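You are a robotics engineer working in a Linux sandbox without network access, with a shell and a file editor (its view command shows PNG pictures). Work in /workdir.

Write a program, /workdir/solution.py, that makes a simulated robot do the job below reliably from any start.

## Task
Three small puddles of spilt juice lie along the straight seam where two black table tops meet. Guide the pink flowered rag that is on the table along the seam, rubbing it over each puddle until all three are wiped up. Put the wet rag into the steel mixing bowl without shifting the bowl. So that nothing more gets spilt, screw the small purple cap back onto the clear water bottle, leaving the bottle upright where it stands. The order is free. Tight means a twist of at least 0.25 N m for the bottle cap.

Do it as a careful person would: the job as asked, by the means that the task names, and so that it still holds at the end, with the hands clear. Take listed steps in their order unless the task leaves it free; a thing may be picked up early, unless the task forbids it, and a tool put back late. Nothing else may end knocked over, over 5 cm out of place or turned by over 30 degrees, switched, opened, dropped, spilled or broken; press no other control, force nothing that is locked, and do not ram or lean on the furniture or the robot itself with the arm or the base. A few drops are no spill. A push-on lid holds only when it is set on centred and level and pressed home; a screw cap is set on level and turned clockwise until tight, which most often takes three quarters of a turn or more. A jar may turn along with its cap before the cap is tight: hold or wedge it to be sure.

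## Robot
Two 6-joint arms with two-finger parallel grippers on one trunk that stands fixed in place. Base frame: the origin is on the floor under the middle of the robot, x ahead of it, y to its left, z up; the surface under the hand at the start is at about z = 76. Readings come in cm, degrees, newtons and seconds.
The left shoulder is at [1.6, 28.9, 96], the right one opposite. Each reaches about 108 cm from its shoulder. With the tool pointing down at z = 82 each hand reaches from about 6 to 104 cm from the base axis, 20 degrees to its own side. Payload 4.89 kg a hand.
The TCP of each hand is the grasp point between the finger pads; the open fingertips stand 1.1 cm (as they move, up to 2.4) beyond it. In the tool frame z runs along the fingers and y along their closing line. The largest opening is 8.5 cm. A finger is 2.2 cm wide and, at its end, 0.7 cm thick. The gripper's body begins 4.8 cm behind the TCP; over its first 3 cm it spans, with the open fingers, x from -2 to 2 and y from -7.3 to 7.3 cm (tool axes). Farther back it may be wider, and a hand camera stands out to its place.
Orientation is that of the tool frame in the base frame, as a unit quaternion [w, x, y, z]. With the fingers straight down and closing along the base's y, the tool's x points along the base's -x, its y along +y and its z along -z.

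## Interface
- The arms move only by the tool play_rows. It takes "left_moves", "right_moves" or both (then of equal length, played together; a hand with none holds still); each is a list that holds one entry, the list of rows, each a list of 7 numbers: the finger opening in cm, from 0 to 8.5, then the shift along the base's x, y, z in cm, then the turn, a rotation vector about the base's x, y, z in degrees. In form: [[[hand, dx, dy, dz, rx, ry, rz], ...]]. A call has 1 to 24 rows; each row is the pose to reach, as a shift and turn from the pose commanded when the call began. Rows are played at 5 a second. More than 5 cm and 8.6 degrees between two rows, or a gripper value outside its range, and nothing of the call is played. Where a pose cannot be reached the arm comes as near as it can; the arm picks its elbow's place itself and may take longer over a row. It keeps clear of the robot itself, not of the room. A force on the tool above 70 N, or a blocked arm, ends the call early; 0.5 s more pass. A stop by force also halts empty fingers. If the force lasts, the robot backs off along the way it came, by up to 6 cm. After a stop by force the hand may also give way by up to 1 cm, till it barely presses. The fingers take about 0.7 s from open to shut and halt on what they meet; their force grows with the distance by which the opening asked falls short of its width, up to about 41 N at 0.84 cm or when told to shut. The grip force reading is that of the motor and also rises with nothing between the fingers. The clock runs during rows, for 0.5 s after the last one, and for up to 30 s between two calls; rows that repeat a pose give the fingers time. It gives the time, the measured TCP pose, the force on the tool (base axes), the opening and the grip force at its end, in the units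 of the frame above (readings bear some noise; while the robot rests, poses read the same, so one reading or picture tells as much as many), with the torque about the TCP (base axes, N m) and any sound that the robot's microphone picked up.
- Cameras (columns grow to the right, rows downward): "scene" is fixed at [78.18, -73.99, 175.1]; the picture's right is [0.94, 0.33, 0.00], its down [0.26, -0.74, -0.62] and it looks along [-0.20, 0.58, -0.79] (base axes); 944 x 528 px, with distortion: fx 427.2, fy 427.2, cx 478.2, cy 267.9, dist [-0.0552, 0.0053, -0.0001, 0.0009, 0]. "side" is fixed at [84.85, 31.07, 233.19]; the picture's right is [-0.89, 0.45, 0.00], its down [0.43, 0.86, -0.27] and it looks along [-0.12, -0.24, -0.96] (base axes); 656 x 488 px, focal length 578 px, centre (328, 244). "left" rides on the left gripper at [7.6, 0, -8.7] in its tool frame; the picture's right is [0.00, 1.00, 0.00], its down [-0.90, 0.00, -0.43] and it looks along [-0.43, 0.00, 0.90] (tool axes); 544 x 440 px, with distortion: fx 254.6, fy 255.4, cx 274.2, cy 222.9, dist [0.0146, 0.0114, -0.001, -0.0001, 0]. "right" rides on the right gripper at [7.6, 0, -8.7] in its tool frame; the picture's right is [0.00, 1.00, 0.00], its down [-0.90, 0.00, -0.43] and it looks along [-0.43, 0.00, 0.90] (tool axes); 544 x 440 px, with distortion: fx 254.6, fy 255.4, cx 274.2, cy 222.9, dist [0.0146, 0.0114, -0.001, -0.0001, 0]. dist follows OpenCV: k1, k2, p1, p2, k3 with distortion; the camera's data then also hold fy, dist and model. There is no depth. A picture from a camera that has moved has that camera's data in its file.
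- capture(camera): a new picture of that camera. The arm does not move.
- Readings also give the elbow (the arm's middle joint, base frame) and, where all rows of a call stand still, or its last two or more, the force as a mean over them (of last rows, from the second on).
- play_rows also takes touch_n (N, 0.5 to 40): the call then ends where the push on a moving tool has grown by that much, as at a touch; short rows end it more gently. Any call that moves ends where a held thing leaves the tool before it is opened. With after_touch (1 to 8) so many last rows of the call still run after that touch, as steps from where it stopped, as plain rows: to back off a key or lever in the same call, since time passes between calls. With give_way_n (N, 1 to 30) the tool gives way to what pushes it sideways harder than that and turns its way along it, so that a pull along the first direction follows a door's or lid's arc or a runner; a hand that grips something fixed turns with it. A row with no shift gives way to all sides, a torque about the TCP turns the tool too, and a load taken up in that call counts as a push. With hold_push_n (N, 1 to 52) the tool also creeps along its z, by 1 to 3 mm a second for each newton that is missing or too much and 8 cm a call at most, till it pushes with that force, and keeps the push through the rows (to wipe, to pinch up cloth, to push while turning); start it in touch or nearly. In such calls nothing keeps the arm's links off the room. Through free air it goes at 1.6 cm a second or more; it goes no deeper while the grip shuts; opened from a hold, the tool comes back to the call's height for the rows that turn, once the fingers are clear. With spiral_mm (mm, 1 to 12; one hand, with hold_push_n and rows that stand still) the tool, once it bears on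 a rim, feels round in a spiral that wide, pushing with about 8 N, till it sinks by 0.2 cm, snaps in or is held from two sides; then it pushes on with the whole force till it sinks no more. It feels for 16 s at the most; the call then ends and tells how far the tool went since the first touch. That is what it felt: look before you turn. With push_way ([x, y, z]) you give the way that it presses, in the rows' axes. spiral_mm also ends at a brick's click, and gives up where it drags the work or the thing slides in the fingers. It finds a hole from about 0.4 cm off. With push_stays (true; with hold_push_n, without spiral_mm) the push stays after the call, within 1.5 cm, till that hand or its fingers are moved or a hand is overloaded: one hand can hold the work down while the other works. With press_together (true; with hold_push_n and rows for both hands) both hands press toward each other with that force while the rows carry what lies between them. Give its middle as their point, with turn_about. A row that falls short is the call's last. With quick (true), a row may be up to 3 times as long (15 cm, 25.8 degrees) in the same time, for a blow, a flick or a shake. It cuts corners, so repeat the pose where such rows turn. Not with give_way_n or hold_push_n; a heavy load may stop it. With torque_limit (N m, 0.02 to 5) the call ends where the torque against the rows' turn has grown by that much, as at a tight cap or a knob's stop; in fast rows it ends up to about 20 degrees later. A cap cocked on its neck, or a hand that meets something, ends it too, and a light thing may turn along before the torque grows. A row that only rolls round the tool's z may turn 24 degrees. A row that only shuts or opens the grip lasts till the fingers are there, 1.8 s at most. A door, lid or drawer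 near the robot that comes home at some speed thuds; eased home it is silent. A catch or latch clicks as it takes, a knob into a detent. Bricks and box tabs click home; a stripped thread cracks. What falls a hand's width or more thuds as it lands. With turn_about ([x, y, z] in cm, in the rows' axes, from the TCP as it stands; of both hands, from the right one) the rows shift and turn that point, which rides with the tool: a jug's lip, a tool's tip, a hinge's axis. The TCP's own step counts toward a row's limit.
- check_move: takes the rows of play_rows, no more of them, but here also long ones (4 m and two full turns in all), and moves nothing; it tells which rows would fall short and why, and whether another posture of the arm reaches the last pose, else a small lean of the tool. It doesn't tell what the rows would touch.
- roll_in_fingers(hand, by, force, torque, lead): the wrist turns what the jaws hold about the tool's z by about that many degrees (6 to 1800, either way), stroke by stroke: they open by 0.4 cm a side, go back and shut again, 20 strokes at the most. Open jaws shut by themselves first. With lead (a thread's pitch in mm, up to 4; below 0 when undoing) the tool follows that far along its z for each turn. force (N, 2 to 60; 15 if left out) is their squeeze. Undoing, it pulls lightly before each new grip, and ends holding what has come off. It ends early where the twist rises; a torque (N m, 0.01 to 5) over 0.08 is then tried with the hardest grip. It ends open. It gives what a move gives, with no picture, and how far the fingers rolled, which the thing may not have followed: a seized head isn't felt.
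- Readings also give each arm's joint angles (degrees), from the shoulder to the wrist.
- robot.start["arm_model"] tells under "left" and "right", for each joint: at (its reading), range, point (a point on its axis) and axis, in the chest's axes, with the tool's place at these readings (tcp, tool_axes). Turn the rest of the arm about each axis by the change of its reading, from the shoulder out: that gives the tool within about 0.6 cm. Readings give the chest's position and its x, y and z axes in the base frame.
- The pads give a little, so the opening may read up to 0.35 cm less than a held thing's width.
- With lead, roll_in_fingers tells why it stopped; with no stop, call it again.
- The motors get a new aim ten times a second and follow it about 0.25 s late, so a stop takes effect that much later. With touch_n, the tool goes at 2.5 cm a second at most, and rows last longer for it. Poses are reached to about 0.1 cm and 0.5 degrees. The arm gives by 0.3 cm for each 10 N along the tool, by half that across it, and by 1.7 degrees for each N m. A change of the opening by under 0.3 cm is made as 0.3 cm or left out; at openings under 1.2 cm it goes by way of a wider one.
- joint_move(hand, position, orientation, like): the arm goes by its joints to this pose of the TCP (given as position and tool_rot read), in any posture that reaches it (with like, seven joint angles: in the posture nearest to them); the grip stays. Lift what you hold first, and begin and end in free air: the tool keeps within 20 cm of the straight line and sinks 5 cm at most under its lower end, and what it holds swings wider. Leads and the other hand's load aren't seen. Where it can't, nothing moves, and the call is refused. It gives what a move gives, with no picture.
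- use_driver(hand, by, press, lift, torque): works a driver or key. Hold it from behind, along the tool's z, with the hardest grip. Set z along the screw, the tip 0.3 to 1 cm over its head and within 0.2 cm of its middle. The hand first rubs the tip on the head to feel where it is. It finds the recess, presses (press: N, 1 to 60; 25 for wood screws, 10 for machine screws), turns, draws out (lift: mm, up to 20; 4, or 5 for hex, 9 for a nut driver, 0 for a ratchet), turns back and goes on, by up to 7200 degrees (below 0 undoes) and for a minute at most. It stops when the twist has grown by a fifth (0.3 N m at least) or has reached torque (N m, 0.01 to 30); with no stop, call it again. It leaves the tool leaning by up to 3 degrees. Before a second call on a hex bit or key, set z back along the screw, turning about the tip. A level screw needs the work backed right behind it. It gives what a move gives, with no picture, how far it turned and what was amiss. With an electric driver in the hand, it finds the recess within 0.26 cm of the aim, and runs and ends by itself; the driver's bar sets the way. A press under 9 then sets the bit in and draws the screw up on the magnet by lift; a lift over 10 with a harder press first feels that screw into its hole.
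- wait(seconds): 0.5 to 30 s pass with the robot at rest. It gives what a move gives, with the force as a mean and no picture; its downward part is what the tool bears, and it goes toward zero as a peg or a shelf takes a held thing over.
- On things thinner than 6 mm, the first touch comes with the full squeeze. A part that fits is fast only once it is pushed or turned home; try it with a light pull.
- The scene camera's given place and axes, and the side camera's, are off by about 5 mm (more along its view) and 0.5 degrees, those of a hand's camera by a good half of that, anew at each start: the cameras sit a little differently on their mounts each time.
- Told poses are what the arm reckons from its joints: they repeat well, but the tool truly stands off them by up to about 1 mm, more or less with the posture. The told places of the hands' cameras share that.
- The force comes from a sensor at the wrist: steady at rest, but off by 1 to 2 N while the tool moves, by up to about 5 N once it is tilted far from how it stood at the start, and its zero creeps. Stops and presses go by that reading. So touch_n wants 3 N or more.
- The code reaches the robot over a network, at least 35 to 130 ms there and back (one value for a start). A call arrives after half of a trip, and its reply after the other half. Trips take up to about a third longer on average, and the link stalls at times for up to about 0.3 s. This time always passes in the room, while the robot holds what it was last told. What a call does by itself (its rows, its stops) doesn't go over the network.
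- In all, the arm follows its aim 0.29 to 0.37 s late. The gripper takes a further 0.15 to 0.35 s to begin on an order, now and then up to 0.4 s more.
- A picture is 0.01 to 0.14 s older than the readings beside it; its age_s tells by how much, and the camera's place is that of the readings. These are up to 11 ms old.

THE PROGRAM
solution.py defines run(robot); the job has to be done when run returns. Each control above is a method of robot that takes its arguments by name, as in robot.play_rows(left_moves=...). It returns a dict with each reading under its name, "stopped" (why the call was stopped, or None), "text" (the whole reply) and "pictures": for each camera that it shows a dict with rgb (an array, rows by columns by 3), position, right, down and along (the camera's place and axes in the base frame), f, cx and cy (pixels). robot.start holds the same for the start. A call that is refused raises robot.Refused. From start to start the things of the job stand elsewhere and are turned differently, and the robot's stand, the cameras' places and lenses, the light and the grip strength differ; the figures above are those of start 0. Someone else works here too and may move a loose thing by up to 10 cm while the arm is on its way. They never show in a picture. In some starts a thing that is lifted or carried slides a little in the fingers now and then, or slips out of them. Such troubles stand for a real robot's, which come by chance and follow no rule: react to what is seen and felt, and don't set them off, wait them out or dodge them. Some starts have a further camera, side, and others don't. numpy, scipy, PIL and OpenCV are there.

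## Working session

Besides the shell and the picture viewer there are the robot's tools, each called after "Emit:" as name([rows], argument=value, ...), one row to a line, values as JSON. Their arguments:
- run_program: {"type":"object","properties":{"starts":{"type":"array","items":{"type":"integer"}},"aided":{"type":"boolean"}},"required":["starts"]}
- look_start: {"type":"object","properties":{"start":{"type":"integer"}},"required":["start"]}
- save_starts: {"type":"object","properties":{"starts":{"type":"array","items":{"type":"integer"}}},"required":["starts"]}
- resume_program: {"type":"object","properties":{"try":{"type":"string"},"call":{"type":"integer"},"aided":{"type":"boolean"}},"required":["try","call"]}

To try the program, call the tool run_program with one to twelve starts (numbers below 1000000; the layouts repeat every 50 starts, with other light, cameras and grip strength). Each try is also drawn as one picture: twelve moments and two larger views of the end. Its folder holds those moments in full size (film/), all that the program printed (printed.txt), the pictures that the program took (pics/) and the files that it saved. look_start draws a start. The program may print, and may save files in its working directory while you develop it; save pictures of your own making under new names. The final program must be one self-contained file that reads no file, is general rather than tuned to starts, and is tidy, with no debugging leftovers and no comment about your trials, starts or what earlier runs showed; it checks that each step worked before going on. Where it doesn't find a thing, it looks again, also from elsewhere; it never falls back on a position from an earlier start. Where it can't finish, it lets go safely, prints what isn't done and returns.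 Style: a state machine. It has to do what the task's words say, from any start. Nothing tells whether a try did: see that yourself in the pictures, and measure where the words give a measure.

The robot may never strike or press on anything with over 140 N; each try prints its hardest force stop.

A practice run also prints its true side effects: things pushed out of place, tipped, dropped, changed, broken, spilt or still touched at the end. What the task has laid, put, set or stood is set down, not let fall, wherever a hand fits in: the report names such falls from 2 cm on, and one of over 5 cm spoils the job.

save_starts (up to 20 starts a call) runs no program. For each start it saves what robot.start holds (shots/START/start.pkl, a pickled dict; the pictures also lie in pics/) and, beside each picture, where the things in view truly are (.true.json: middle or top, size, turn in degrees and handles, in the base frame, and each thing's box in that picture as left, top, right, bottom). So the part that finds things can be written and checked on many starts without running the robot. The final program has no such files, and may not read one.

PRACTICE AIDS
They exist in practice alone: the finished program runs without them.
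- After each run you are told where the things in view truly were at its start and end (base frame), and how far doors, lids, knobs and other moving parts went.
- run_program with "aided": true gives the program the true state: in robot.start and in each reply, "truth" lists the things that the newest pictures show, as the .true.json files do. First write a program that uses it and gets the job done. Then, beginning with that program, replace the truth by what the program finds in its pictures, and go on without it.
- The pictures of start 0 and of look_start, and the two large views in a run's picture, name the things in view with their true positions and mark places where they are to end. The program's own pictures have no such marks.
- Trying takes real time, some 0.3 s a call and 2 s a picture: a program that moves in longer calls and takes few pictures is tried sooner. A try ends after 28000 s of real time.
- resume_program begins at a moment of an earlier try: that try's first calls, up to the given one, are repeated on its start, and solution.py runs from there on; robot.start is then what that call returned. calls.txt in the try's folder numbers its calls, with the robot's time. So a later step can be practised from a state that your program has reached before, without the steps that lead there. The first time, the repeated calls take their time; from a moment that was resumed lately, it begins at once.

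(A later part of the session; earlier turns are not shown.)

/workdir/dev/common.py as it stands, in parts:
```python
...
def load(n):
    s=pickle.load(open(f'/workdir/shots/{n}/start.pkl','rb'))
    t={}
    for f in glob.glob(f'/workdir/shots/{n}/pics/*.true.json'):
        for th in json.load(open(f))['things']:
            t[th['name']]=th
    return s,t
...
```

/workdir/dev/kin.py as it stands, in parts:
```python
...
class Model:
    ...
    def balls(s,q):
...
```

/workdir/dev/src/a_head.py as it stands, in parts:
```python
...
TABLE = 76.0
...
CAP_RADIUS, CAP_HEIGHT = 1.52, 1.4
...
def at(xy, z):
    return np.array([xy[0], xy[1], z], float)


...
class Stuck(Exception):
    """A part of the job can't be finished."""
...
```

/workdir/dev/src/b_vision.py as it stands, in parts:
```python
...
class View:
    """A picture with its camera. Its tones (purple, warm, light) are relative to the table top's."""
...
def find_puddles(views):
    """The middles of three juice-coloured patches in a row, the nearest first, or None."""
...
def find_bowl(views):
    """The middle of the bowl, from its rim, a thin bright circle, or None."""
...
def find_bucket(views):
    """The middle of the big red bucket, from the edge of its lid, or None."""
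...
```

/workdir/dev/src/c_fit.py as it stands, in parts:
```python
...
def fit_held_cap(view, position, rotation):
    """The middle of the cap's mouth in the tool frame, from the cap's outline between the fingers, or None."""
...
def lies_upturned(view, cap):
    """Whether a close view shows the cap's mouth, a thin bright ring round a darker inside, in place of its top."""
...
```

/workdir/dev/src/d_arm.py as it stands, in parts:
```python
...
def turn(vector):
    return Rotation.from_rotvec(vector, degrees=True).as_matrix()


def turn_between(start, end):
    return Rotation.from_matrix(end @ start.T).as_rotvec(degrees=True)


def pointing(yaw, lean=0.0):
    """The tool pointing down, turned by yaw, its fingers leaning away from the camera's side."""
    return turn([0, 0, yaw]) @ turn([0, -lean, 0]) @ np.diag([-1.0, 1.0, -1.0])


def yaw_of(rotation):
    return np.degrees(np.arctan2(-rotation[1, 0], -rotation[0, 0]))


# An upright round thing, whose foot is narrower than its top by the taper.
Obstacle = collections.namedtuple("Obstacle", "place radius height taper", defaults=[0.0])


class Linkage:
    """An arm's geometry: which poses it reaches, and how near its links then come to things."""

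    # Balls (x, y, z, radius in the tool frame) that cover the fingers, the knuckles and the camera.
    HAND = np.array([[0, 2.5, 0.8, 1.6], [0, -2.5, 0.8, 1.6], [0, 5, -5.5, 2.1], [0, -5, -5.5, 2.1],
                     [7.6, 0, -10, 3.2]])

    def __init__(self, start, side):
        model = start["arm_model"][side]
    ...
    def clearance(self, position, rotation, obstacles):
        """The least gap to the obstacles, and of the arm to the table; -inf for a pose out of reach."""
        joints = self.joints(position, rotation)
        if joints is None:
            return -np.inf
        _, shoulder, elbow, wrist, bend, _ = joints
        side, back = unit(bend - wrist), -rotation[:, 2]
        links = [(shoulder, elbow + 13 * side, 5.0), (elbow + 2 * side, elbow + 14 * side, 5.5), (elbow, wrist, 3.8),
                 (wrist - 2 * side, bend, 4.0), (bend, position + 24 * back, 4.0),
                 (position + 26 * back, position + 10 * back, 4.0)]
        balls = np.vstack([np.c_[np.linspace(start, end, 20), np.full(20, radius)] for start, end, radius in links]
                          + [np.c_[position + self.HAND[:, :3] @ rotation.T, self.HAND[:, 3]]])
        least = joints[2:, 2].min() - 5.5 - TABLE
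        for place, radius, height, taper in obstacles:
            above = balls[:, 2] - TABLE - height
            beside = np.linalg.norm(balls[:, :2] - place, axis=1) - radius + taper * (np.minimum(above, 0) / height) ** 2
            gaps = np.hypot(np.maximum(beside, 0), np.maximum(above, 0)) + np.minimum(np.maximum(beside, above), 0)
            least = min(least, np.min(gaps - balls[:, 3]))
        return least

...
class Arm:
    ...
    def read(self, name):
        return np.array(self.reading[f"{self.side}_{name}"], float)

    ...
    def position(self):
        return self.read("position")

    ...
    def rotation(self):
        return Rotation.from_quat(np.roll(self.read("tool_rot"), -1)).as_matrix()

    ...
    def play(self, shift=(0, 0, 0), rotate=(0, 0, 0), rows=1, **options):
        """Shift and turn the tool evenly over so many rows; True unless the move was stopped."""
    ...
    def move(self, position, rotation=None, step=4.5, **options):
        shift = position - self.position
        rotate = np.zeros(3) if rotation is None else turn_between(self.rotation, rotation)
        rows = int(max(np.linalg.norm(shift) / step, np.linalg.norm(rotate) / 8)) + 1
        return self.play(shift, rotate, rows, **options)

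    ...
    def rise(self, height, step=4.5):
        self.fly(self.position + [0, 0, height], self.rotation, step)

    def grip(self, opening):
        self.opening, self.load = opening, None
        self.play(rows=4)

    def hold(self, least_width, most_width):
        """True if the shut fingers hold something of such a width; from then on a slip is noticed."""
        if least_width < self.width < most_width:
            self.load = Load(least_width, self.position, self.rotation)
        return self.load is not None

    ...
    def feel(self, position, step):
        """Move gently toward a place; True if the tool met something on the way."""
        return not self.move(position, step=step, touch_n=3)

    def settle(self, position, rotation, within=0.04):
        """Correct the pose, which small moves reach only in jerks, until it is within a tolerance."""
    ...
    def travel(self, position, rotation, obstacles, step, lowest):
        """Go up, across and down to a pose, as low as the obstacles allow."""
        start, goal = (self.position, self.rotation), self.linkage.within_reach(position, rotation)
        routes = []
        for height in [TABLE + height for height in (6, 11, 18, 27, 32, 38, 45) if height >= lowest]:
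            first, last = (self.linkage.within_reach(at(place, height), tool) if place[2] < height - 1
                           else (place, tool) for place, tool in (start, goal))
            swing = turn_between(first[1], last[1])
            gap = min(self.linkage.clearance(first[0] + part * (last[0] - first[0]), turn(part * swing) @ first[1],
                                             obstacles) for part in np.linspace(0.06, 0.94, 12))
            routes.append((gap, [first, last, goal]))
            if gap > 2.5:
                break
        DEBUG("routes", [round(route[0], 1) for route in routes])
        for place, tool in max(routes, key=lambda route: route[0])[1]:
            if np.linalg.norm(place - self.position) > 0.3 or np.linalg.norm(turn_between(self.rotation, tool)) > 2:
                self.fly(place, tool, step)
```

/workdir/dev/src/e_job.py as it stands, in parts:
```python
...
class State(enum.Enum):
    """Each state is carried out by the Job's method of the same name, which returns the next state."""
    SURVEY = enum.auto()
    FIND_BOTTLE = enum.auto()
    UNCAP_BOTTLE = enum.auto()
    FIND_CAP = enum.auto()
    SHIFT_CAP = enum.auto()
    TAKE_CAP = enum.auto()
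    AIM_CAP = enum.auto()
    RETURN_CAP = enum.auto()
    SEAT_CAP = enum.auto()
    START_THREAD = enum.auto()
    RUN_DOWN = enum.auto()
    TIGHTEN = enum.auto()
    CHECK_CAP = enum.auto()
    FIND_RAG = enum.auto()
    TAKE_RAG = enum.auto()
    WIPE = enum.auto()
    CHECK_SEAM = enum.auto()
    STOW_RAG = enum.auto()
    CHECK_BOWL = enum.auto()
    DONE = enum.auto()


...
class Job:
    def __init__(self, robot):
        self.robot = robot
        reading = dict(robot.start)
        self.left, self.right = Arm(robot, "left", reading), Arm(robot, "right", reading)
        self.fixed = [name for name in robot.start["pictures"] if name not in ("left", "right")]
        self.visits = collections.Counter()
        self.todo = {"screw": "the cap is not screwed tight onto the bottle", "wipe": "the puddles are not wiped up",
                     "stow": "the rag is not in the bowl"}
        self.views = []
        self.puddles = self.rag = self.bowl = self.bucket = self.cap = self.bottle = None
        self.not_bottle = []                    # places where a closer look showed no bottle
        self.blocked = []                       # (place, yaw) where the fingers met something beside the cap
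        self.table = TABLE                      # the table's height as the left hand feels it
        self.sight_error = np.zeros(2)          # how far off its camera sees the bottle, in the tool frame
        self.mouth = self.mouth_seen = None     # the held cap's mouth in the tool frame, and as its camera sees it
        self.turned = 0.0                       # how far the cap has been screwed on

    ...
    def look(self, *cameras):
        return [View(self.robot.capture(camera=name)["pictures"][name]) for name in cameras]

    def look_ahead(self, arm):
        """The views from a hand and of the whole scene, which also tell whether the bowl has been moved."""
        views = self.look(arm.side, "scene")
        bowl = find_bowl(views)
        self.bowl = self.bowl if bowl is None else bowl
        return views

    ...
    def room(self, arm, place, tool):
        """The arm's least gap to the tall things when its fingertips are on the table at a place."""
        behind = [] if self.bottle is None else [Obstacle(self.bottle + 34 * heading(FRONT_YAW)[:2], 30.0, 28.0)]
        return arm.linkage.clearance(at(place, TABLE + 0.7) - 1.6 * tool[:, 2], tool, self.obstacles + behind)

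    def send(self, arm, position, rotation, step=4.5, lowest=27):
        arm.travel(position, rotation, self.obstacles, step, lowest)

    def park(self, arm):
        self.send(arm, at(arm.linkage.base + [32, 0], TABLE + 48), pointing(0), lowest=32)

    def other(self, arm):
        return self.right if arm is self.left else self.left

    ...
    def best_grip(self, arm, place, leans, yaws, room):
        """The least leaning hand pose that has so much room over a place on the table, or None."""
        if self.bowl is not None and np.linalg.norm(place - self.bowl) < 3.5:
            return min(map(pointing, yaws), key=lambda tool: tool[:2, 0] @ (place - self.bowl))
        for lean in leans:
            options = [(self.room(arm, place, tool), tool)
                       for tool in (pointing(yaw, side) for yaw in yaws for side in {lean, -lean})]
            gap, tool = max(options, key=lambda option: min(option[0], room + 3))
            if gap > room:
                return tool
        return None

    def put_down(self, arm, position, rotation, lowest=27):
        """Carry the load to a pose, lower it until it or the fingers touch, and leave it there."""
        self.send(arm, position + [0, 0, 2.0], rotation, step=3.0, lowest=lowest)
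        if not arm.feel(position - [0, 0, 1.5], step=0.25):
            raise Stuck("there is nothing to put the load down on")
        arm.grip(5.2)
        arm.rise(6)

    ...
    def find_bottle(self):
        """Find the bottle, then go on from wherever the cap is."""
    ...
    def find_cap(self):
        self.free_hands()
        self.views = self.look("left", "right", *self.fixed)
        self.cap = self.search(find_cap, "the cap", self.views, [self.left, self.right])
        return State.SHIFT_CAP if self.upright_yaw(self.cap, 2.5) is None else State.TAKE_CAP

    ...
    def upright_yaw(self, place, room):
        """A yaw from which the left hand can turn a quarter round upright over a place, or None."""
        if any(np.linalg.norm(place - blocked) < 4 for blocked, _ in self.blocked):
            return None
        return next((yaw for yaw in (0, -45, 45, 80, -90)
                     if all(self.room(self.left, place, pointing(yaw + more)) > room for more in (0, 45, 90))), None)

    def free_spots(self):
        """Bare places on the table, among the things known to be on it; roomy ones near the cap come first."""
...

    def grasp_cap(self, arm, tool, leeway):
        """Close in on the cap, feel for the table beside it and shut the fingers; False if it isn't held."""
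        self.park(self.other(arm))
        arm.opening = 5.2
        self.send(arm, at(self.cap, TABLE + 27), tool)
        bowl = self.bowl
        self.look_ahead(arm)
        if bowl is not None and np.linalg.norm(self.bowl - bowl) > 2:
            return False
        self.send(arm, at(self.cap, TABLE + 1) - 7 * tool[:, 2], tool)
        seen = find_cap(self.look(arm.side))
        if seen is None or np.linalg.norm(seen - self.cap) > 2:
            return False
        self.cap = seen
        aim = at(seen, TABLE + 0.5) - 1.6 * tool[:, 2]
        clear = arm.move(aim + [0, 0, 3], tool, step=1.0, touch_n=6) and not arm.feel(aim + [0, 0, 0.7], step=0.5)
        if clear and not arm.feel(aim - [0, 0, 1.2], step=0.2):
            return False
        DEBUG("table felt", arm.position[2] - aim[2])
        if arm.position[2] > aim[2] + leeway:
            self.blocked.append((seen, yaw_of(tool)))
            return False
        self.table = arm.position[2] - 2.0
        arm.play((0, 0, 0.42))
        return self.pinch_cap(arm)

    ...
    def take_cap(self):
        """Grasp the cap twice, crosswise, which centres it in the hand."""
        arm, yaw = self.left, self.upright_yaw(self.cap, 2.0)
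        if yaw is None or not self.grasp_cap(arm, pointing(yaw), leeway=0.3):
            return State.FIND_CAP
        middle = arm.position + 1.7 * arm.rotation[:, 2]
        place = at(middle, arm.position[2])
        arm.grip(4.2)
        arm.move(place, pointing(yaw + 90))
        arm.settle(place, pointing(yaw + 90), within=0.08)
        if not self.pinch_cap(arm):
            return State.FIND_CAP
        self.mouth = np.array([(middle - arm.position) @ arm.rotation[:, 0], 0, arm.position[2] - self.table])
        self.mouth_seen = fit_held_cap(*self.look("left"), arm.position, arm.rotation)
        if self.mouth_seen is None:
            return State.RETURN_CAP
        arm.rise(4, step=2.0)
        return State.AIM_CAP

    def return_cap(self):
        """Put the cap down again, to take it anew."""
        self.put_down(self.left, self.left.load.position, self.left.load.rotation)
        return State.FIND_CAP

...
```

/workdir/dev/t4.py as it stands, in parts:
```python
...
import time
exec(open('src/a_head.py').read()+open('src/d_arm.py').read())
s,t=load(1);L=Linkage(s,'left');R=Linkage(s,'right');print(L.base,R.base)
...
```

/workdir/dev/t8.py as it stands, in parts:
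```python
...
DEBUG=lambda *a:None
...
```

```bash
cd /workdir/dev/src; sed -n 331,800p e_job.py; cat z_debug.py; cat ../build.sh; cat ../mkx.sh
```

```text
        if np.linalg.norm(slide) > 0.28 or np.linalg.norm(np.cross(slide, sight)) > 0.06:
            self.mouth, self.mouth_seen = self.mouth + slide, seen
        return abs(self.mouth[0]) < 0.5 and 1.1 < self.mouth[2] < 2.85

    def sight_bottle(self, height):
        """Find the bottle's axis from several yaws, which cancels the error in the hand camera's mounting."""
        arm = self.left
        self.send(arm, at(self.bottle - 4 * heading(FRONT_YAW)[:2], height), pointing(FRONT_YAW), step=3.5)
        guess = fit_bottle(*self.look("left"), self.bottle)
        if guess is None:
            return False
        equations, places = [], []
        for yaw in FRONT_YAW + np.array([-70, -25, 25, 70]):
            arm.fly(at(guess, height), pointing(yaw))
            place = fit_bottle(*self.look("left"), guess)
            DEBUG("fit", yaw, place)
            if place is not None:
                equations.append(np.c_[np.eye(2), pointing(yaw)[:2, :2]])
                places.append(place)
        if len(places) < 3:
            return False
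        equations, places = np.vstack(equations), np.concatenate(places)
        solution = np.linalg.lstsq(equations, places, rcond=None)[0]
        DEBUG("axis", solution, equations @ solution - places, self.mouth, self.table)
        if abs(equations @ solution - places).max() > 0.2:
            return False
        self.bottle, self.sight_error = solution[:2], solution[2:]
        return True

    def bottle_seen(self, view):
        """Where a single close view puts the bottle, or None."""
        error = self.left.rotation[:2, :2] @ self.sight_error
        place = fit_bottle(view, self.bottle + error)
        DEBUG("bottle seen", None if place is None else place - error - self.bottle)
        return None if place is None else place - error

    def aim_cap(self):
        if not self.sight_bottle(self.table + BOTTLE_HEIGHT + max(self.mouth[2], 2.4) + 1.0):
            return State.FIND_BOTTLE
        return State.SEAT_CAP if self.follow_cap(*self.look("left")) else State.RETURN_CAP

    def seat_cap(self):
        """Lower the cap onto the neck. Where it lands on the rim, try the likeliest place not yet tried."""
        arm, tool = self.left, pointing(FRONT_YAW + 40)
        rim = self.table + BOTTLE_HEIGHT
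        places = grid(around(self.bottle, 0.45), 0.01, rim)[..., :2]
        belief = np.exp(-np.linalg.norm((places - self.bottle - NECK_OFFSET) / NECK_SPREAD, axis=-1))
        for _ in range(20):
            target, _ = best_cell(cv2.filter2D(belief, -1, disc(5).astype(float)), places)
            over = at(target, rim + 0.4) - tool @ self.mouth
            arm.move(over, tool)
            arm.settle(over, tool)
            touched = arm.feel(arm.position - [0, 0, 1.8], step=0.1)
            view, = self.look("left")
            sits_well, bottle = self.follow_cap(view), self.bottle_seen(view)
            on_target = touched and bottle is not None and np.linalg.norm(bottle - self.bottle) < 0.5
            mouth = arm.position + arm.rotation @ self.mouth
            DEBUG("peck", target - self.bottle, mouth - at(self.bottle, rim), touched)
            if on_target and sits_well and abs(rim - SEAT_DEPTH - mouth[2]) < 0.3:
                self.bottle = mouth[:2]
                return State.START_THREAD
            arm.rise(max(rim - mouth[2], 0) + 0.4, step=0.5)
            if not sits_well:
                return State.RETURN_CAP
            if not on_target:
                break
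            belief *= 1 - 0.9 * np.exp(-(np.linalg.norm(places - mouth[:2], axis=-1) / 0.06) ** 4)
        return State.AIM_CAP

    def over_cap(self, yaw, gap):
        """The pose that has the fingertips a little above the cap on the bottle."""
        top = self.table + BOTTLE_HEIGHT - SEAT_DEPTH + CAP_HEIGHT
        return self.left.linkage.within_reach(at(self.bottle, top + FINGERTIPS + gap), pointing(yaw))

    def start_thread(self):
        """Turn the held cap into its thread. If it binds so soon, it is askew and comes off again."""
        arm, before = self.left, self.left.yaw
        force = float(np.clip(0.4 * arm.read("grip_force"), 6, 12))
        pivot = (arm.rotation @ self.mouth).tolist()
        arm.push(force, rows=8)
        if not arm.play(rotate=(0, 0, -80), rows=16, hold_push_n=force, torque_limit=0.15, turn_about=pivot):
            arm.play(rotate=(0, 0, before + 15 - arm.yaw), rows=16, hold_push_n=2, turn_about=pivot)
            arm.rise(SEAT_DEPTH + 0.7, step=0.3)
            return State.RETURN_CAP
        self.turned = before - arm.yaw
        arm.push(1.5, rows=6)
        arm.grip(3.8)
        arm.fly(*self.over_cap(arm.yaw, 0.45))
        return State.RUN_DOWN

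    def touch_cap(self, yaw):
        """Set the shut fingertips on the middle of the cap's top; False if it isn't where it should be."""
        arm = self.left
        arm.fly(*self.over_cap(yaw, 0.4))
        if arm.opening > 0:
            arm.grip(0)
        bottle = self.bottle_seen(*self.look("left"))
        if bottle is None or arm.width > 0.7:
            return False
        if np.linalg.norm(bottle - self.bottle) > 0.35:
            self.bottle = bottle
        over = self.over_cap(yaw, 0.4)
        arm.settle(*over, within=0.08)
        touched = arm.feel(arm.position - [0, 0, 1.2], step=0.15)
        DEBUG("top", arm.position[2] - over[0][2] + 0.4)
        return touched and arm.position[2] > over[0][2] - 0.9

    def press(self, force):
        """Press straight down on the cap, taking the lean out of the bending arm; False if the cap gives way."""
        arm, height = self.left, self.left.position[2]
        give = 0.04     # cm per N
        for _ in range(9):
            push = arm.read("contact_force")[2]
            if push > force - 2.5 or arm.position[2] < height - 0.4:
                break
            depth = give * min(force - push, 18)
            lean = np.degrees(np.cross(arm.rotation[:, 2], [0, 0, -1]))
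            arm.play(at(self.bottle - arm.fingertips[:2], -depth), lean, rows=3, turn_about=[0, 0, -FINGERTIPS])
            if depth > 0.4:
                give = min(depth / max(arm.read("contact_force")[2] - push, 1.0), 0.065)
        return arm.read("contact_force")[2] > force - 5

    def twist_cap(self, force, angle, step, twist):
        """Turn the cap clockwise under the fingertips, whose push keeps the bottle from turning on the table.

        Returns whether the twist was reached, or None where the fingertips got no footing on the cap.
        """
        arm, reached = self.left, None
        if self.touch_cap(FRONT_YAW + angle / 2) and self.press(force):
            before = arm.yaw
            arm.play(rotate=(0, 0, -angle), rows=round(angle / step), torque_limit=twist)
            reached = "torque" in (arm.reading["stopped"] or "")
            self.turned += before - arm.yaw
        DEBUG("twist", force, twist, reached, self.turned)
        clear = self.over_cap(arm.yaw, 0.45)
        for _ in range(10):
            if arm.position[2] < clear[0][2] - 0.2:
                arm.move(*clear, step=0.3)
        return reached

    def run_down(self):
        snug = self.twist_cap(force=30, angle=140, step=6, twist=0.11)
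        if snug is None:
            return State.FIND_BOTTLE
        return State.TIGHTEN if snug or self.turned > 450 else State.RUN_DOWN

    def tighten(self):
        margin = max(0.1 - 0.02 * self.visits[State.TIGHTEN], 0.04)
        tight = self.twist_cap(force=61, angle=24, step=4, twist=TIGHT + margin)
        if tight is None:
            return State.FIND_BOTTLE
        return State.CHECK_CAP if tight else State.RUN_DOWN

    def check_cap(self):
        arm = self.left
        arm.fly(arm.position - 3 * heading(FRONT_YAW) + [0, 0, 0.3], pointing(FRONT_YAW))
        arm.grip(5.2)
        view, = self.look("left")
        if self.bottle_seen(view) is None or not wears_cap(view, self.bottle):
            return State.FIND_BOTTLE
        del self.todo["screw"]
        arm.fly(arm.position - 8 * heading(FRONT_YAW), arm.rotation)
        return State.FIND_RAG

    # ------------------------------------------------------------ states: the rag

    def find_rag(self):
        arm = self.right
        self.free_hands()
        self.park(self.left)
        arm.grip(6.0)
        views = self.look("right", *self.fixed)
        if self.puddles is None:
            self.puddles = self.search(find_puddles, "the puddles", views, [arm])
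        self.rag = self.search(find_rag, "the rag", views, [arm, self.left])
        return State.TAKE_RAG

    def take_rag(self):
        """Pinch the rag up near its middle."""
        arm = self.right
        self.park(self.left)
        self.send(arm, at(self.rag - [4, 0], TABLE + 26), pointing(0))
        seen = list(rag_patches(self.look_ahead(arm)[0]))
        if not seen:
            return State.FIND_RAG
        middle, _, points, inset = max(seen, key=lambda patch: patch[1])
        inner = points[inset >= min(3.0, inset.max()), :2]
        for place in inner[np.argsort(np.linalg.norm(inner - middle, axis=1))][::25]:
            tool = self.best_grip(arm, place, (0, 10, 20), (0, 45, 90, 135, -45, -90), 2.0)
            if tool is not None:
                break
        else:
            raise Stuck("the rag lies where the hand can't get at it")
        self.send(arm, at(place, TABLE + 9), tool)
        if is_pink(self.look("right")[0].sample(grid(around(place, 3), 0.3, TABLE + 1.5))).mean() < 0.5:
            return State.FIND_RAG
        arm.move(at(place, TABLE + 6), tool)
        arm.move(at(place, TABLE), step=1.0, touch_n=4)
        arm.push(6, rows=4)
        arm.opening = 0
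        arm.push(6, rows=8)
        if not arm.hold(0.12, 2.5):
            arm.grip(6.0)
            return State.FIND_RAG
        arm.fly(at(place, TABLE + 27), tool, step=3.0)
        return State.WIPE if "wipe" in self.todo and self.visits[State.CHECK_SEAM] < 3 else State.STOW_RAG

    def seam(self):
        """The ends of a stroke over all the puddles, the far one first, and the way across it to the left."""
        way = unit(self.puddles[-1] - self.puddles[0])
        return np.array([self.puddles[-1] + 7 * way, self.puddles[0] - 6 * way]), np.array([-way[1], way[0]])

    def wipe(self):
        arm, tool = self.right, pointing(90)
        ends, across = self.seam()
        self.send(arm, at(ends[0], TABLE + 27), tool)
        self.look_ahead(arm)
        gaps = {lane: min(self.room(arm, place + lane * across, tool) for place in np.linspace(*ends, 8))
                for lane in np.arange(-3, 1.6, 0.5)}
        lanes = [lane for lane, gap in gaps.items() if gap > (4.5 if lane > 0 else 1.5)]
        DEBUG("lanes", gaps)
        if not lanes:
            raise Stuck("there is no room for the hand along the seam")
        for stroke, wish in enumerate((0, 0, -1.5, 1.5, 0, 0)):
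            lane = min(lanes, key=lambda free: abs(free - wish))
            start, end = (ends[::-1] if stroke % 2 else ends) + lane * across
            if stroke == 0:
                arm.fly(at(start, TABLE + 5.5), tool, step=3.5)
                arm.move(at(start, TABLE), step=1.0, touch_n=4)
            for place in (start, end):
                if np.linalg.norm(place - arm.position[:2]) > 0.7:
                    arm.move(at(place, arm.position[2]), step=1.5, hold_push_n=8)
        arm.fly(at(arm.position, TABLE + 27), tool, step=3.5)
        return State.CHECK_SEAM

    def check_seam(self):
        ends, across = self.seam()
        for aside in (14, 17, 20):
            self.send(self.right, at(ends.mean(0) + aside * across, TABLE + 20 + aside), pointing(90))
            left = juice_left(*self.look("right"), ends)
            if left is not None:
                break
        DEBUG("juice left", left)
        if left is not None and left < 0.5:
            del self.todo["wipe"]
        return State.WIPE if "wipe" in self.todo and self.visits[State.CHECK_SEAM] < 3 else State.STOW_RAG

    def stow_rag(self):
        arm, tool = self.right, pointing(90)
        for height in (33, 26):
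            self.send(arm, at(self.bowl, TABLE + height), tool, step=3.5)
            bowl = self.search(find_bowl, "the bowl", self.look("right", "scene"), [arm])
            moved, self.bowl = np.linalg.norm(bowl - self.bowl), bowl
            if moved > 1.5:
                return State.STOW_RAG
        arm.move(at(self.bowl, TABLE + 7), tool, step=2.0, touch_n=4)
        arm.grip(5.0)
        arm.fly(at(self.bowl, TABLE + 20), tool, step=3.0)
        return State.CHECK_BOWL

    def check_bowl(self):
        arm = self.right
        arm.opening = 8.5
        self.send(arm, at(self.bowl + 8 * heading(90)[:2], TABLE + 36), pointing(90))
        if not rag_in_bowl(self.look_ahead(arm)[0], self.bowl):
            return State.FIND_RAG
        del self.todo["stow"]
        return State.DONE


def run(robot):
    Job(robot).run()


# ======== development footer
np.set_printoptions(suppress=True, precision=3, linewidth=250)
_log = open("log.txt", "w")
def DEBUG(*a):
    print(*a, file=_log, flush=True)
class _Spy:
    def __init__(s, r):
        s.r, s.start, s.Refused, s.n = r, r.start, r.Refused, 0
    def capture(s, camera):
        o = s.r.capture(camera=camera); s.n += 1
        DEBUG(f"[{s.n}] capture {camera}", *[(t['name'][:12], t['centre'], t.get('yaw'), t.get('tilt')) for t in o.get('truth', []) if t['name'][:3] in ('spa', 'ste', 'wat', 'bot')])
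        return o
    def wait(s, **k):
        s.n += 1
        return s.r.wait(**k)
    def play_rows(s, **k):
        o = s.r.play_rows(**k); s.n += 1
        h = 'left' if 'left_moves' in k else 'right'; rows = k[h + '_moves'][0]
        R = Rotation.from_quat(np.roll(o[h + '_tool_rot'], -1)).as_matrix()
        DEBUG(f"[{s.n}] {o['time_s']:.1f} {h[0]} {len(rows)}x{np.round(rows[-1], 2).tolist()}", {a: b for a, b in k.items() if 'moves' not in a} or '', '->', o[h + '_position'],
              f"yaw {np.degrees(np.arctan2(-R[1, 0], -R[0, 0])):.1f} lean {np.round(np.degrees(R[:2, 2]), 1).tolist()} F", o[h + '_contact_force'], 'T', o[h + '_ft_torque'], 'w', o[h + '_width'], 'g', o[h + '_grip_force'],
              'STOP ' + o['stopped'][:110] if o['stopped'] else '', *[(a, b) for a, b in o.items() if 'sound' in a and b],
              *[l for l in o['text'].split('\n') if 'short' in l or 'hear' in l or 'sound' in l])
        return o
def _wrap(name):
    f = getattr(Job, name)
    def g(self):
        DEBUG('=====', name)
        return f(self)
    setattr(Job, name, g)
for _s in State:
    if hasattr(Job, _s.name.lower()): _wrap(_s.name.lower())
#!/bin/bash
# usage: build.sh clean | build.sh debug [extra.py]
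cd /workdir/dev
if [ "$1" = clean ]; then cat src/[a-e]_*.py | grep -v '^ *DEBUG(' > ../solution.py
else cat src/[a-e]_*.py src/z_debug.py > ../solution.py
 [ -n "$2" ] && cat "$2" >> ../solution.py
 cat >> ../solution.py <<'F'
def run(robot):
    j = Job(_Spy(robot))
    if 'PREPARE' in globals(): PREPARE(j)
    j.run()
F
fi
python3 -c "import ast;ast.parse(open('../solution.py').read())" && wc -l ../solution.py
#!/bin/bash
# usage: mkx.sh START experiment.py  -> builds a debug solution for resume_program
cd /workdir/dev
python3 - "$1" > /tmp/x_all.py <<'P'
import sys,pickle
s=pickle.load(open(f'/workdir/shots/{sys.argv[1]}/start.pkl','rb'))
import numpy as np
def plain(x):
    if isinstance(x,dict): return {k:plain(v) for k,v in x.items()}
    if isinstance(x,(list,tuple,np.ndarray)): return [plain(v) for v in x]
    return x.item() if hasattr(x,'item') else x
print('_MODEL=',plain(s['arm_model']))
print('''_init=_Spy.__init__
def _init2(s,r):
    _init(s,r); s.start={'arm_model':_MODEL,**r.start}; s.start['pictures']={'scene':0}
_Spy.__init__=_init2
def TRUTH(job,tag=''):
    o=job.robot.r.capture(camera='left')
    DEBUG('   TRUTH',tag,*[(t['name'][:10],t['centre'],t.get('yaw'),t.get('tilt')) for t in o.get('truth',[]) if t['name'][:3] in('wat','bot')])
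def STILL(job,s=0.6,h='left'):
    o=job.robot.r.wait(seconds=s); job.left.reading.update(o)
    DEBUG('   still',o[h+'_position'],'F',o[h+'_contact_force'],'T',o[h+'_ft_torque'],'w',o[h+'_width'])
''')
P
cat "$2" >> /tmp/x_all.py
./build.sh debug /tmp/x_all.py
```

```bash
cd /workdir/dev; rm -rf src_v2; cp -r src src_v2; python3 - <<'P'
import re
def sub(path, old, new, count=1):
    s=open(path).read()
    assert s.count(old)==count, (path, old, s.count(old))
    open(path,'w').write(s.replace(old,new))
d='src/d_arm.py'
sub(d,'''    return np.degrees(np.arctan2(-rotation[1, 0], -rotation[0, 0]))

''','''    return np.degrees(np.arctan2(-rotation[1, 0], -rotation[0, 0]))


def part_way(start, end, part):
    """A pose between two others, by the way round that keeps the wrist off its stops."""
    swing = np.array([0, 0, yaw_of(end[1]) - yaw_of(start[1])])
    lean = turn_between(np.eye(3), (turn(swing) @ start[1]).T @ end[1])
    return start[0] + part * (end[0] - start[0]), turn(part * swing) @ start[1] @ turn(part * lean)


def on_table(place, tool):
    """Where the TCP is when the half open fingers touch the table on either side of a place."""
    return at(place - 1.6 * tool[:2, 2], TABLE + np.abs(tool[2]) @ [1.1, 0, 2.05])

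''')
sub(d,'''            above = balls[:, 2] - TABLE - height
            beside = np.linalg.norm(balls[:, :2] - place, axis=1) - radius + taper * (np.minimum(above, 0) / height) ** 2
''','''            above = balls[:, 2] - TABLE - height
            girth = radius - taper * (np.minimum(above, 0) / height) ** 2
            beside = np.linalg.norm(balls[:, :2] - place, axis=1) - girth
''')
sub(d,'''            swing = turn_between(first[1], last[1])
            gap = min(self.linkage.clearance(first[0] + part * (last[0] - first[0]), turn(part * swing) @ first[1],
                                             obstacles) for part in np.linspace(0.06, 0.94, 12))
            routes.append((gap, [first, last, goal]))
''','''            gap = min(self.linkage.clearance(*part_way(first, last, part), obstacles)
                      for part in np.linspace(0.06, 0.94, 12))
            halfway = [part_way(first, last, 0.5)] if abs(yaw_of(last[1]) - yaw_of(first[1])) > 120 else []
            routes.append((gap, [first, *halfway, last, goal]))
''')
e='src/e_job.py'
sub(e,'''    TAKE_CAP = enum.auto()
''','''    TAKE_CAP = enum.auto()
    TURN_CAP = enum.auto()
''')
sub(e,'''        self.not_bottle = []  ''','''        self.upturned = False                   # whether the cap lies with its mouth up
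        self.not_bottle = []  ''')
sub(e,'''at(place, TABLE + 0.7) - 1.6 * tool[:, 2], tool, self.obstacles + behind)''','''on_table(place, tool), tool, self.obstacles + behind)''')
sub(e,'''np.linalg.norm(place - self.bowl) < 3.5:''','''np.linalg.norm(place - self.bowl) < 6:''')
sub(e,'''for side in {lean, -lean})]''','''for side in {lean, -abs(lean)})]''')
s=open(e).read()
a=s.index('    def grasp_cap(self'); b=s.index('    def return_cap(self')
s=s[:a]+'''    def approach_cap(self, arm, tool):
        """Bring the open hand close over the cap; False if it is not there or the way to it has changed."""
        self.park(self.other(arm))
        arm.opening = 5.2
        self.send(arm, at(self.cap, TABLE + 27), tool)
        bowl = self.bowl
        self.look_ahead(arm)
        if bowl is not None and np.linalg.norm(self.bowl - bowl) > 2:
            return False
        self.send(arm, at(self.cap, TABLE + 1) - 7 * tool[:, 2], tool)
        view, = self.look(arm.side)
        seen = find_cap([view])
        if seen is None or np.linalg.norm(seen - self.cap) > 2:
            return False
        self.cap, self.upturned = seen, lies_upturned(view, seen)
        return True

    def grasp_cap(self, arm, tool, leeway):
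        """Feel for the table beside the cap and, if it is met within the leeway, shut the fingers."""
        aim = on_table(self.cap, tool)
        clear = arm.move(aim + [0, 0, 3], tool, step=1.0, touch_n=6) and not arm.feel(aim + [0, 0, 0.75], step=0.5)
        if clear and not arm.feel(aim - [0, 0, 1.2], step=0.2):
            return False
        DEBUG("table felt", arm.position[2] - aim[2])
        too_high = arm.position[2] - aim[2]
        if too_high < leeway:
            self.table = arm.position[2] - 2.0
            arm.play((0, 0, 0.42))
            if self.pinch_cap(arm):
                return True
        if too_high > 0.35:
            self.blocked.append((self.cap, yaw_of(tool)))
        return False

    @staticmethod
    def pinch_cap(arm, least_width=CAP_HEIGHT):
        arm.grip(0)
        if not arm.hold(least_width - 0.25, 2 * CAP_RADIUS + 0.4):
            arm.grip(5.2)
        return arm.load is not None

    def shift_cap(self):
        """Move the cap to where the left hand can take it upright."""
        yaws = sorted(range(-90, 166, 15), key=abs)
        untried = [yaw for yaw in yaws if all(np.linalg.norm(self.cap - place) > 2 or 20 < (yaw - tried) % 180 < 160
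                                              for place, tried in self.blocked)]
        for room, arm in itertools.product((2.5, 1.0), (self.right, self.left)):
            tool = self.best_grip(arm, self.cap, (0, 10, 20, 30, -45), untried or yaws, room)
            if tool is not None:
                break
        else:
            raise Stuck("the cap lies where no hand can get at it")
        yaw = yaw_of(tool)
        turns = [turn([0, 0, other - yaw]) @ tool for other in sorted(yaws[::2], key=lambda other: abs(other - yaw))]
        for spot in self.free_spots():
            if self.upright_yaw(spot, 3.5) is not None:
                end = next((end for end in turns if self.room(arm, spot, end) > 3.5), None)
                if end is not None:
                    break
        else:
            raise Stuck("there is no free place to take the cap from")
        DEBUG("shift", arm.side, self.cap, yaw, spot)
        if not (self.approach_cap(arm, tool) and self.grasp_cap(arm, tool, leeway=2.3)):
            return State.FIND_CAP
        self.put_down(arm, on_table(spot, end) + [0, 0, 0.4], end, lowest=6)
        self.cap = spot
        return State.TAKE_CAP

    def take_cap(self):
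        """Grasp the cap twice, crosswise, which centres it in the hand and shows whether it stands on edge."""
        arm, yaw = self.left, self.upright_yaw(self.cap, 2.0)
        if yaw is None or not (self.approach_cap(arm, pointing(yaw)) and self.grasp_cap(arm, pointing(yaw), 0.35)):
            return State.FIND_CAP
        middle = arm.position + 1.7 * arm.rotation[:, 2]
        if arm.width > 1.5 * CAP_RADIUS:
            place = at(middle, arm.position[2])
            arm.grip(4.2)
            arm.move(place, pointing(yaw + 90))
            arm.settle(place, pointing(yaw + 90), within=0.08)
            if not self.pinch_cap(arm):
                return State.FIND_CAP
        if self.upturned or arm.width < 1.5 * CAP_RADIUS:
            return State.TURN_CAP
        self.mouth = np.array([(middle - arm.position) @ arm.rotation[:, 0], 0, arm.position[2] - self.table])
        self.mouth_seen = fit_held_cap(*self.look("left"), arm.position, arm.rotation)
        if self.mouth_seen is None:
            return State.RETURN_CAP
        arm.rise(4, step=2.0)
        return State.AIM_CAP

    def turn_cap(self):
        """Roll the cap onto its mouth, a quarter turn at a time, by leaning the hand from one side to the other."""
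        arm = self.left
        heights = [CAP_HEIGHT / 2, CAP_RADIUS] if arm.width > 1.5 * CAP_RADIUS else [CAP_RADIUS]
        for spot, yaw in itertools.product(self.free_spots(), (0, 30, -30, 60, -60, -90)):
            across, back, forward = pointing(yaw + 90), pointing(yaw, -55), pointing(yaw, 35)
            if all(self.room(arm, spot, tool) > 2.5 for tool in (back, across, pointing(yaw), forward)):
                break
        else:
            raise Stuck("there is no free place to turn the cap over")
        DEBUG("turn", spot, yaw, heights)
        self.put_down(arm, on_table(spot, across) + [0, 0, 0.4], across, lowest=6)
        self.cap = spot
        for height in heights:
            self.send(arm, on_table(spot, back) + [0, 0, 5], back, lowest=6)
            if not self.grasp_cap(arm, back, leeway=1.0):
                break
            held = (at(spot, TABLE + height) - arm.position) @ arm.rotation
            self.put_down(arm, at(spot - forward[:2] @ held, on_table(spot, forward)[2] + 0.4), forward, lowest=6)
        self.send(arm, at(spot, TABLE + 27), pointing(yaw), lowest=6)
        return State.FIND_CAP

'''+s[b:]
s=s.replace('''        if not self.pinch_cap(arm):
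            return State.FIND_BOTTLE''','''        if not self.pinch_cap(arm, 2 * CAP_RADIUS):
            return State.FIND_BOTTLE''')
s=s.replace('''            if not on_target:
                break
            belief *= 1 - 0.9 * np.exp(-(np.linalg.norm(places - mouth[:2], axis=-1) / 0.06) ** 4)
        return State.AIM_CAP
''','''            if not on_target:
                return State.AIM_CAP
            belief *= 1 - 0.9 * np.exp(-(np.linalg.norm(places - mouth[:2], axis=-1) / 0.06) ** 4)
        return State.RETURN_CAP
''')
open(e,'w').write(s)
P
awk 'length>120{print FILENAME": "FNR}' src/[a-e]*.py; cat t8.py; cat t14.py; cat common.py; cat x_e6.py; cat x_caponly.py; ls ../shots | wc -l
```

```text
import re,glob,sys,ast
from common import *
src=''.join(open(f).read() for f in sorted(glob.glob('src/[a-e]_*.py')))
DEBUG=lambda *a:None
exec(src)
def captures(run):
    L=open(f'../runs/{run}/log.txt').read().split('\n')
    files=sorted(glob.glob(f'../runs/{run}/pics/*_left.png'))[1:]
    idx=[i for i,l in enumerate(L) if 'capture left' in l]
    assert len(idx)==len(files),(run,len(idx),len(files))
    for i,f in zip(idx,files):
        b=re.search(r"'water bottle', (\[[^]]*\])",L[i])
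        yield f,L[i+1:i+3],(np.array(ast.literal_eval(b[1])) if b else None)
if __name__=='__main__':
  ims=[]
  for run in sorted(os.path.basename(d) for d in glob.glob('../runs/015_*')):
    for f,nxt,b in captures(run):
        fit=[l for l in nxt if l.startswith('fit')]
        if fit and 'None' in fit[0]:
            p=loadpic(f); v=View(p)
            print(run,f[-12:],fit[0],b,fit_bottle(v,b[:2]))
            im=p['rgb'].copy()
            pl,n=label_outline(v,b[:2],BOTTLE_RADIUS)
            c=pl.mean(0); sc=3;half=55
            M=np.array([[sc,0,-sc*(c[0]-half)],[0,sc,-sc*(c[1]-half)]])
            im=cv2.warpAffine(im,M,(2*half*sc,2*half*sc),flags=cv2.INTER_CUBIC)
            for q in pl: cv2.circle(im,tuple(np.round(M@np.r_[q,1]).astype(int)),1,(0,255,0),-1)
            cv2.putText(im,run[4:]+' '+fit[0],(5,15),0,.5,(255,255,0)); ims.append(im)
  save('/tmp/a.png',sheet(ims,4))
from t8 import *
fs=sorted(glob.glob('../runs/023_start31/pics/*.png'))[-8:]
V=[View(loadpic(f)) for f in fs]
for f,v in zip(fs,V): print(f[-14:],[(p.round(1),round(w,1)) for p,w in cap_sightings(v)])
s,t=load(31)
for side in ('left','right'):
    Lk=Linkage(s,side)
    obs=[(np.array([60.6,45.3]),15.3,TABLE+27.5),(np.array([62.1,-14.4]),13.05,TABLE+12.4),(np.array([92.2,36.1]),3.25,TABLE+23.5)]
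    for lean in (0,10,20,30,40):
        print(side,lean,max((round(Lk.clearance(at([60.1,1.6],TABLE+.7)-1.6*pointing(y,l)[:,2],pointing(y,l),obs),1),y,l) for y in range(-90,166,15) for l in (lean,-lean)))
s,t=load(0)
for k,v in t.items(): print(k,v.get('centre'),v.get('size'),v.get('yaw'))
import pickle, json, glob, numpy as np, cv2, os
def load(n):
    s=pickle.load(open(f'/workdir/shots/{n}/start.pkl','rb'))
    t={}
    for f in glob.glob(f'/workdir/shots/{n}/pics/*.true.json'):
        for th in json.load(open(f))['things']:
            t[th['name']]=th
    return s,t
def pics(s):
    return s['pictures'] if 'pictures' in s else {k:s[k] for k in ('scene','side','left','right') if k in s}
def save(name,rgb): cv2.imwrite(name,cv2.cvtColor(np.ascontiguousarray(rgb),cv2.COLOR_RGB2BGR))
def sheet(ims,cols):
    h=max(i.shape[0] for i in ims);w=max(i.shape[1] for i in ims)
    rows=(len(ims)+cols-1)//cols
    S=np.zeros((rows*h,cols*w,3),np.uint8)
    for k,i in enumerate(ims):
        S[k//cols*h:k//cols*h+i.shape[0],k%cols*w:k%cols*w+i.shape[1]]=i
    return S
def proj(p,X):
    X=np.atleast_2d(np.asarray(X,float))-p['position']
    z=X@p['along'];x=X@p['right']/z;y=X@p['down']/z
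    d=p.get('dist')
    if d is not None:
        k1,k2,p1,p2,k3=d;r2=x*x+y*y;g=1+k1*r2+k2*r2**2+k3*r2**3
        x,y=x*g+2*p1*x*y+p2*(r2+2*x*x),y*g+p1*(r2+2*y*y)+2*p2*x*y
    return np.stack([p['f']*x+p['cx'],p.get('fy',p['f'])*y+p['cy']],1)
def ray(p,uv):
    uv=np.atleast_2d(np.asarray(uv,float))
    K=np.array([[p['f'],0,p['cx']],[0,p.get('fy',p['f']),p['cy']],[0,0,1]])
    d=np.array(p.get('dist',np.zeros(5)),float)
    n=cv2.undistortPoints(uv.reshape(-1,1,2),K,d).reshape(-1,2)
    r=n[:,:1]*np.array(p['right'])+n[:,1:]*np.array(p['down'])+np.array(p['along'])
    return r/np.linalg.norm(r,axis=1,keepdims=True)
def onz(p,uv,z):
    r=ray(p,uv);return p['position']+r*((z-p['position'][2])/r[:,2])[:,None]
def crop(p,X,half,sc):
    u,v=proj(p,X)[0]
    M=np.array([[sc,0,-sc*(u-half)],[0,sc,-sc*(v-half)]])
    return cv2.warpAffine(p['rgb'],M,(int(2*half*sc),int(2*half*sc)),flags=cv2.INTER_CUBIC)
def tri(obs):
    A=np.zeros((3,3));b=np.zeros(3)
    for o,r in obs:
        M=np.eye(3)-np.outer(r,r);A+=M;b+=M@o
    return np.linalg.solve(A,b)
def loadpic(path):
    p=json.load(open(path[:-4]+'.json'))
    for k in('position','right','down','along'):p[k]=np.array(p[k],float)
    p['rgb']=cv2.cvtColor(cv2.imread(path),cv2.COLOR_BGR2RGB);p['name']=os.path.basename(path)[:-4];return p
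def runpics(run,cam='*'):
    return [loadpic(f) for f in sorted(glob.glob(f'/workdir/runs/{run}/pics/*_{cam}.png'))]
def lab(p,sc=1):
    im=cv2.resize(p['rgb'],None,fx=sc,fy=sc,interpolation=cv2.INTER_AREA if sc<1 else cv2.INTER_CUBIC).copy()
    cv2.putText(im,p['name'],(5,15),0,0.5,(255,255,0));return im
def ortho(p,x0,x1,y0,y1,res,z=76.):
    xs=np.arange(x0,x1,res);ys=np.arange(y0,y1,res)
    G=np.stack(np.meshgrid(xs,ys[::-1]),-1).reshape(-1,2)
    uv=proj(p,np.c_[G,np.full(len(G),z)]).reshape(len(ys),len(xs),2).astype(np.float32)
    return cv2.remap(p['rgb'],uv[...,0],uv[...,1],cv2.INTER_CUBIC)
def _truth(self,cam):
    o=self.robot.r.capture(camera=cam)
    for t in o.get('truth',[]):
        if t['name']=='bottle cap': return t
def _cap(self):
    t=_truth(self,'left') or _truth(self,'right')
    if t: return t
    self.park(self.left); self.park(self.right)
    c=find_cap(self.look('left','right',*self.fixed))
    for p,arm in ([] if c is None else [(c,self.left if c[1]>-5 else self.right)])+[(self.bottle-[0,10],self.left),(self.bottle-[20,20],self.left),(self.bowl,self.left),(self.bottle-[0,35],self.left)]:
        for yaw in (0,90):
            self.send(arm,at(p,TABLE+29),pointing(yaw))
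            t=_truth(self,arm.side)
            if t: return t
        self.park(arm)
def _run(self):
    self.survey(); self.find_bottle()
    rng=np.random.default_rng(int(self.bowl[0]*1000))
    t=_cap(self)
    for k in range(12):
        if t is None: return
        c=np.array(t['centre'])
        for arm in (self.left,self.right):
            tool=self.best_grip(arm,c[:2],(0,10,20,30,45),range(-90,166,15),1.0)
            if tool is not None: break
        else: DEBUG('NOGRIP'); return
        self.park(self.other(arm)); arm.opening=5.2
        self.send(arm,at(c,TABLE+27),tool)
        self.send(arm,at(c,TABLE+1)-7*tool[:,2],tool); t=_truth(self,arm.side) or t
        DEBUG('CLOSE',t['centre'],t.get('yaw'),t.get('tilt'),arm.side,arm.position)
        aim=at(c,c[2]-.3)-1.6*tool[:,2]
        arm.move(aim+[0,0,3],tool); arm.feel(aim-[0,0,1.5],.4); arm.play((0,0,.4)); arm.grip(0)
        DEBUG('WIDTH',arm.width,t.get('tilt'),round(yaw_of(tool)),t.get('yaw')); _truth(self,arm.side)
        if arm.width<1: arm.grip(5.2); arm.rise(20); t=_cap(self); continue
        kind=rng.choice(['rise','across','neck'],p=[.35,.35,.3]) if arm is self.left else 'rise'
        a=np.array([self.bowl[0]+22,self.bowl[1]+14]) if False else np.array([self.bucket[0]+8,self.bucket[1]-30])
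        if kind=='rise': goal=at(a+rng.normal(size=2)*2,TABLE+rng.uniform(6,30))
        elif kind=='across': goal=at(a+(self.bottle-a)*rng.uniform(.2,.85),TABLE+31)
        else: goal=at(self.bottle+rng.normal(size=2)*.4,TABLE+26.9)
        self.send(arm,goal,pointing(90 if kind!='rise' else 45))
        arm.opening=3.8
        arm.play(rows=3); self.robot.r.wait(seconds=4)
        arm.grip(5.2)
        if kind=='neck': self.robot.r.capture(camera='left')
        t=_cap(self)
        DEBUG('DROP',kind,goal.round(1),'->',None if t is None else (t['centre'],t.get('tilt'),'dist',np.linalg.norm(goal[:2]-t['centre'][:2]).round(1),'bowl',np.linalg.norm(self.bowl-t['centre'][:2]).round(1),'bottle',(t['centre'][:2]-self.bottle).round(1)))
        if t is None or t['centre'][2]<70: return
        self.free_hands()
        if t['centre'][2]>90:
            arm.fly(at(t['centre'],t['centre'][2]+4),pointing(90)); arm.feel(at(t['centre'],t['centre'][2]+1.6),.3); arm.grip(0)
            DEBUG('WIDTH neck',arm.width); arm.rise(2)
            self.put_down(arm,at(a,TABLE+3),pointing(45)); self.park(arm); t=_cap(self)
            if t is None: return
        if arm.position[2]<TABLE+25: arm.rise(TABLE+27-arm.position[2])
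Job.run=_run
Job.find_rag = lambda self: State.DONE
50
```

```bash
cd /workdir/dev; cat > t17.py <<'P'
from t8 import *
import time
from multiprocessing import Pool
class Fake:
    def __init__(s,st): s.start=st
def one(n):
    s,t=load(n)
    j=Job(Fake(s))
    j.views=[View(p) for p in s['pictures'].values()]
    j.bucket=find_bucket(j.views); j.bowl=find_bowl(j.views); j.puddles=find_puddles(j.views); j.bottle=find_bottle(j.views); j.cap=find_cap(j.views)
    if j.cap is None: return n,'nocap'
    arm=j.left; t0=time.time(); k=0
    for spot, yaw in itertools.product(j.free_spots(), (0, 30, -30, 60, -60, -90)):
        k+=1
        across, back, forward = pointing(yaw + 90), pointing(yaw, -55), pointing(yaw, 35)
        if all(j.room(arm, spot, tool) > 2.5 for tool in (back, across, pointing(yaw), forward)):
            break
    else: return n,'NONE',k,round(time.time()-t0,1)
    return n,spot,yaw,k,round(time.time()-t0,1),'cap',j.cap.round(),'bowl',j.bowl.round(),'upright',j.upright_yaw(spot,2.5)
if __name__=='__main__':
    with Pool(8) as p:
        for r in p.map(one,range(50)): print(*r)
P
nproc; OMP_NUM_THREADS=1 timeout 550 python3 t17.py
```

```text
2
0 NONE 2310 83.7
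1 [ 43. -25.] 0 1933 58.1 cap [57. 22.] bowl [64. -6.] upright 0
2 [49. 13.] 0 121 0.7 cap [57. 22.] bowl [63. -7.] upright 0
3 NONE 2082 68.9
4 [53. 11.] 0 139 1.3 cap [57. 22.] bowl [ 70. -11.] upright 0
5 [53. 11.] 0 133 0.8 cap [57. 22.] bowl [ 66. -12.] upright 0
6 NONE 2400 93.1
7 [47. 27.] -30 33 0.4 cap [57. 27.] bowl [57. -4.] upright 0
8 NONE 2622 96.8
9 NONE 2442 83.0
10 NONE 2406 106.2
11 NONE 2562 83.0
12 [ 57. -27.] 30 2330 89.9 cap [62. 22.] bowl [59. -2.] upright 0
13 [57. 13.] 0 91 0.6 cap [62. 22.] bowl [70. -9.] upright 0
14 [47.  7.] 0 115 1.1 cap [52. 17.] bowl [ 66. -17.] upright 0
15 [ 57. -27.] 30 1874 73.0 cap [62. 22.] bowl [63.  0.] upright 0
16 [51. 13.] 0 85 0.8 cap [57. 22.] bowl [ 60. -15.] upright 0
17 NONE 2508 98.4
18 [75. -3.] 60 934 23.0 cap [57. 27.] bowl [52.  3.] upright 45
19 [47. 29.] -30 69 0.4 cap [57. 27.] bowl [66. -0.] upright 0
20 [43.  7.] 0 175 1.2 cap [52. 17.] bowl [ 51. -18.] upright 0
21 [ 57. -27.] 30 2360 90.5 cap [62. 22.] bowl [57. -2.] upright 0
22 [47. 27.] -30 21 0.2 cap [57. 27.] bowl [69. -7.] upright 0
23 [45. 13.] 0 115 1.1 cap [52. 22.] bowl [ 57. -11.] upright 0
24 NONE 2328 74.4
25 [51. 11.] -30 135 1.7 cap [62. 17.] bowl [ 56. -15.] upright 0
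26 NONE 2286 85.6
27 [51. 21.] -30 21 0.3 cap [57. 27.] bowl [ 64. -10.] upright 0
28 [ 57. -25.] 30 1484 56.9 cap [62. 22.] bowl [59. -1.] upright 0
29 [ 45. -11.] -30 897 23.0 cap [57. 27.] bowl [64.  3.] upright 0
30 [51. 11.] 0 247 2.0 cap [62. 21.] bowl [ 65. -10.] upright 0
31 NONE 2406 89.5
32 NONE 2718 76.0
33 [ 59. -23.] 30 1370 23.0 cap [52. 22.] bowl [49. -3.] upright 0
34 [57.  7.] 0 109 1.4 cap [62. 17.] bowl [ 67. -18.] upright 0
35 NONE 2658 63.2
36 NONE 2202 58.3
37 [51. 23.] -30 105 0.4 cap [62. 22.] bowl [53. -3.] upright 0
38 [75. -1.] 60 880 22.1 cap [57. 27.] bowl [51.  1.] upright 45
39 [73.  1.] 60 838 10.2 cap [57. 27.] bowl [50.  5.] upright 45
40 [79. -5.] 60 814 23.5 cap [62. 27.] bowl [57.  2.] upright 45
41 NONE 2412 40.4
42 [53. 11.] 0 157 1.6 cap [57. 22.] bowl [ 66. -12.] upright 0
43 [53. 23.] -30 15 0.2 cap [62. 27.] bowl [59. -5.] upright 0
44 [45.  5.] 0 211 1.4 cap [52. 16.] bowl [ 60. -16.] upright 0
45 [53. 13.] 0 31 0.3 cap [57. 22.] bowl [ 72. -11.] upright 0
46 [53. 19.] 0 31 0.3 cap [57. 27.] bowl [70. -4.] upright 0
47 [49. 21.] -30 21 0.2 cap [57. 27.] bowl [56. -8.] upright 0
48 NONE 2304 46.5
49 [71. -3.] 60 436 1.9 cap [57. 27.] bowl [51.  6.] upright 45
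```

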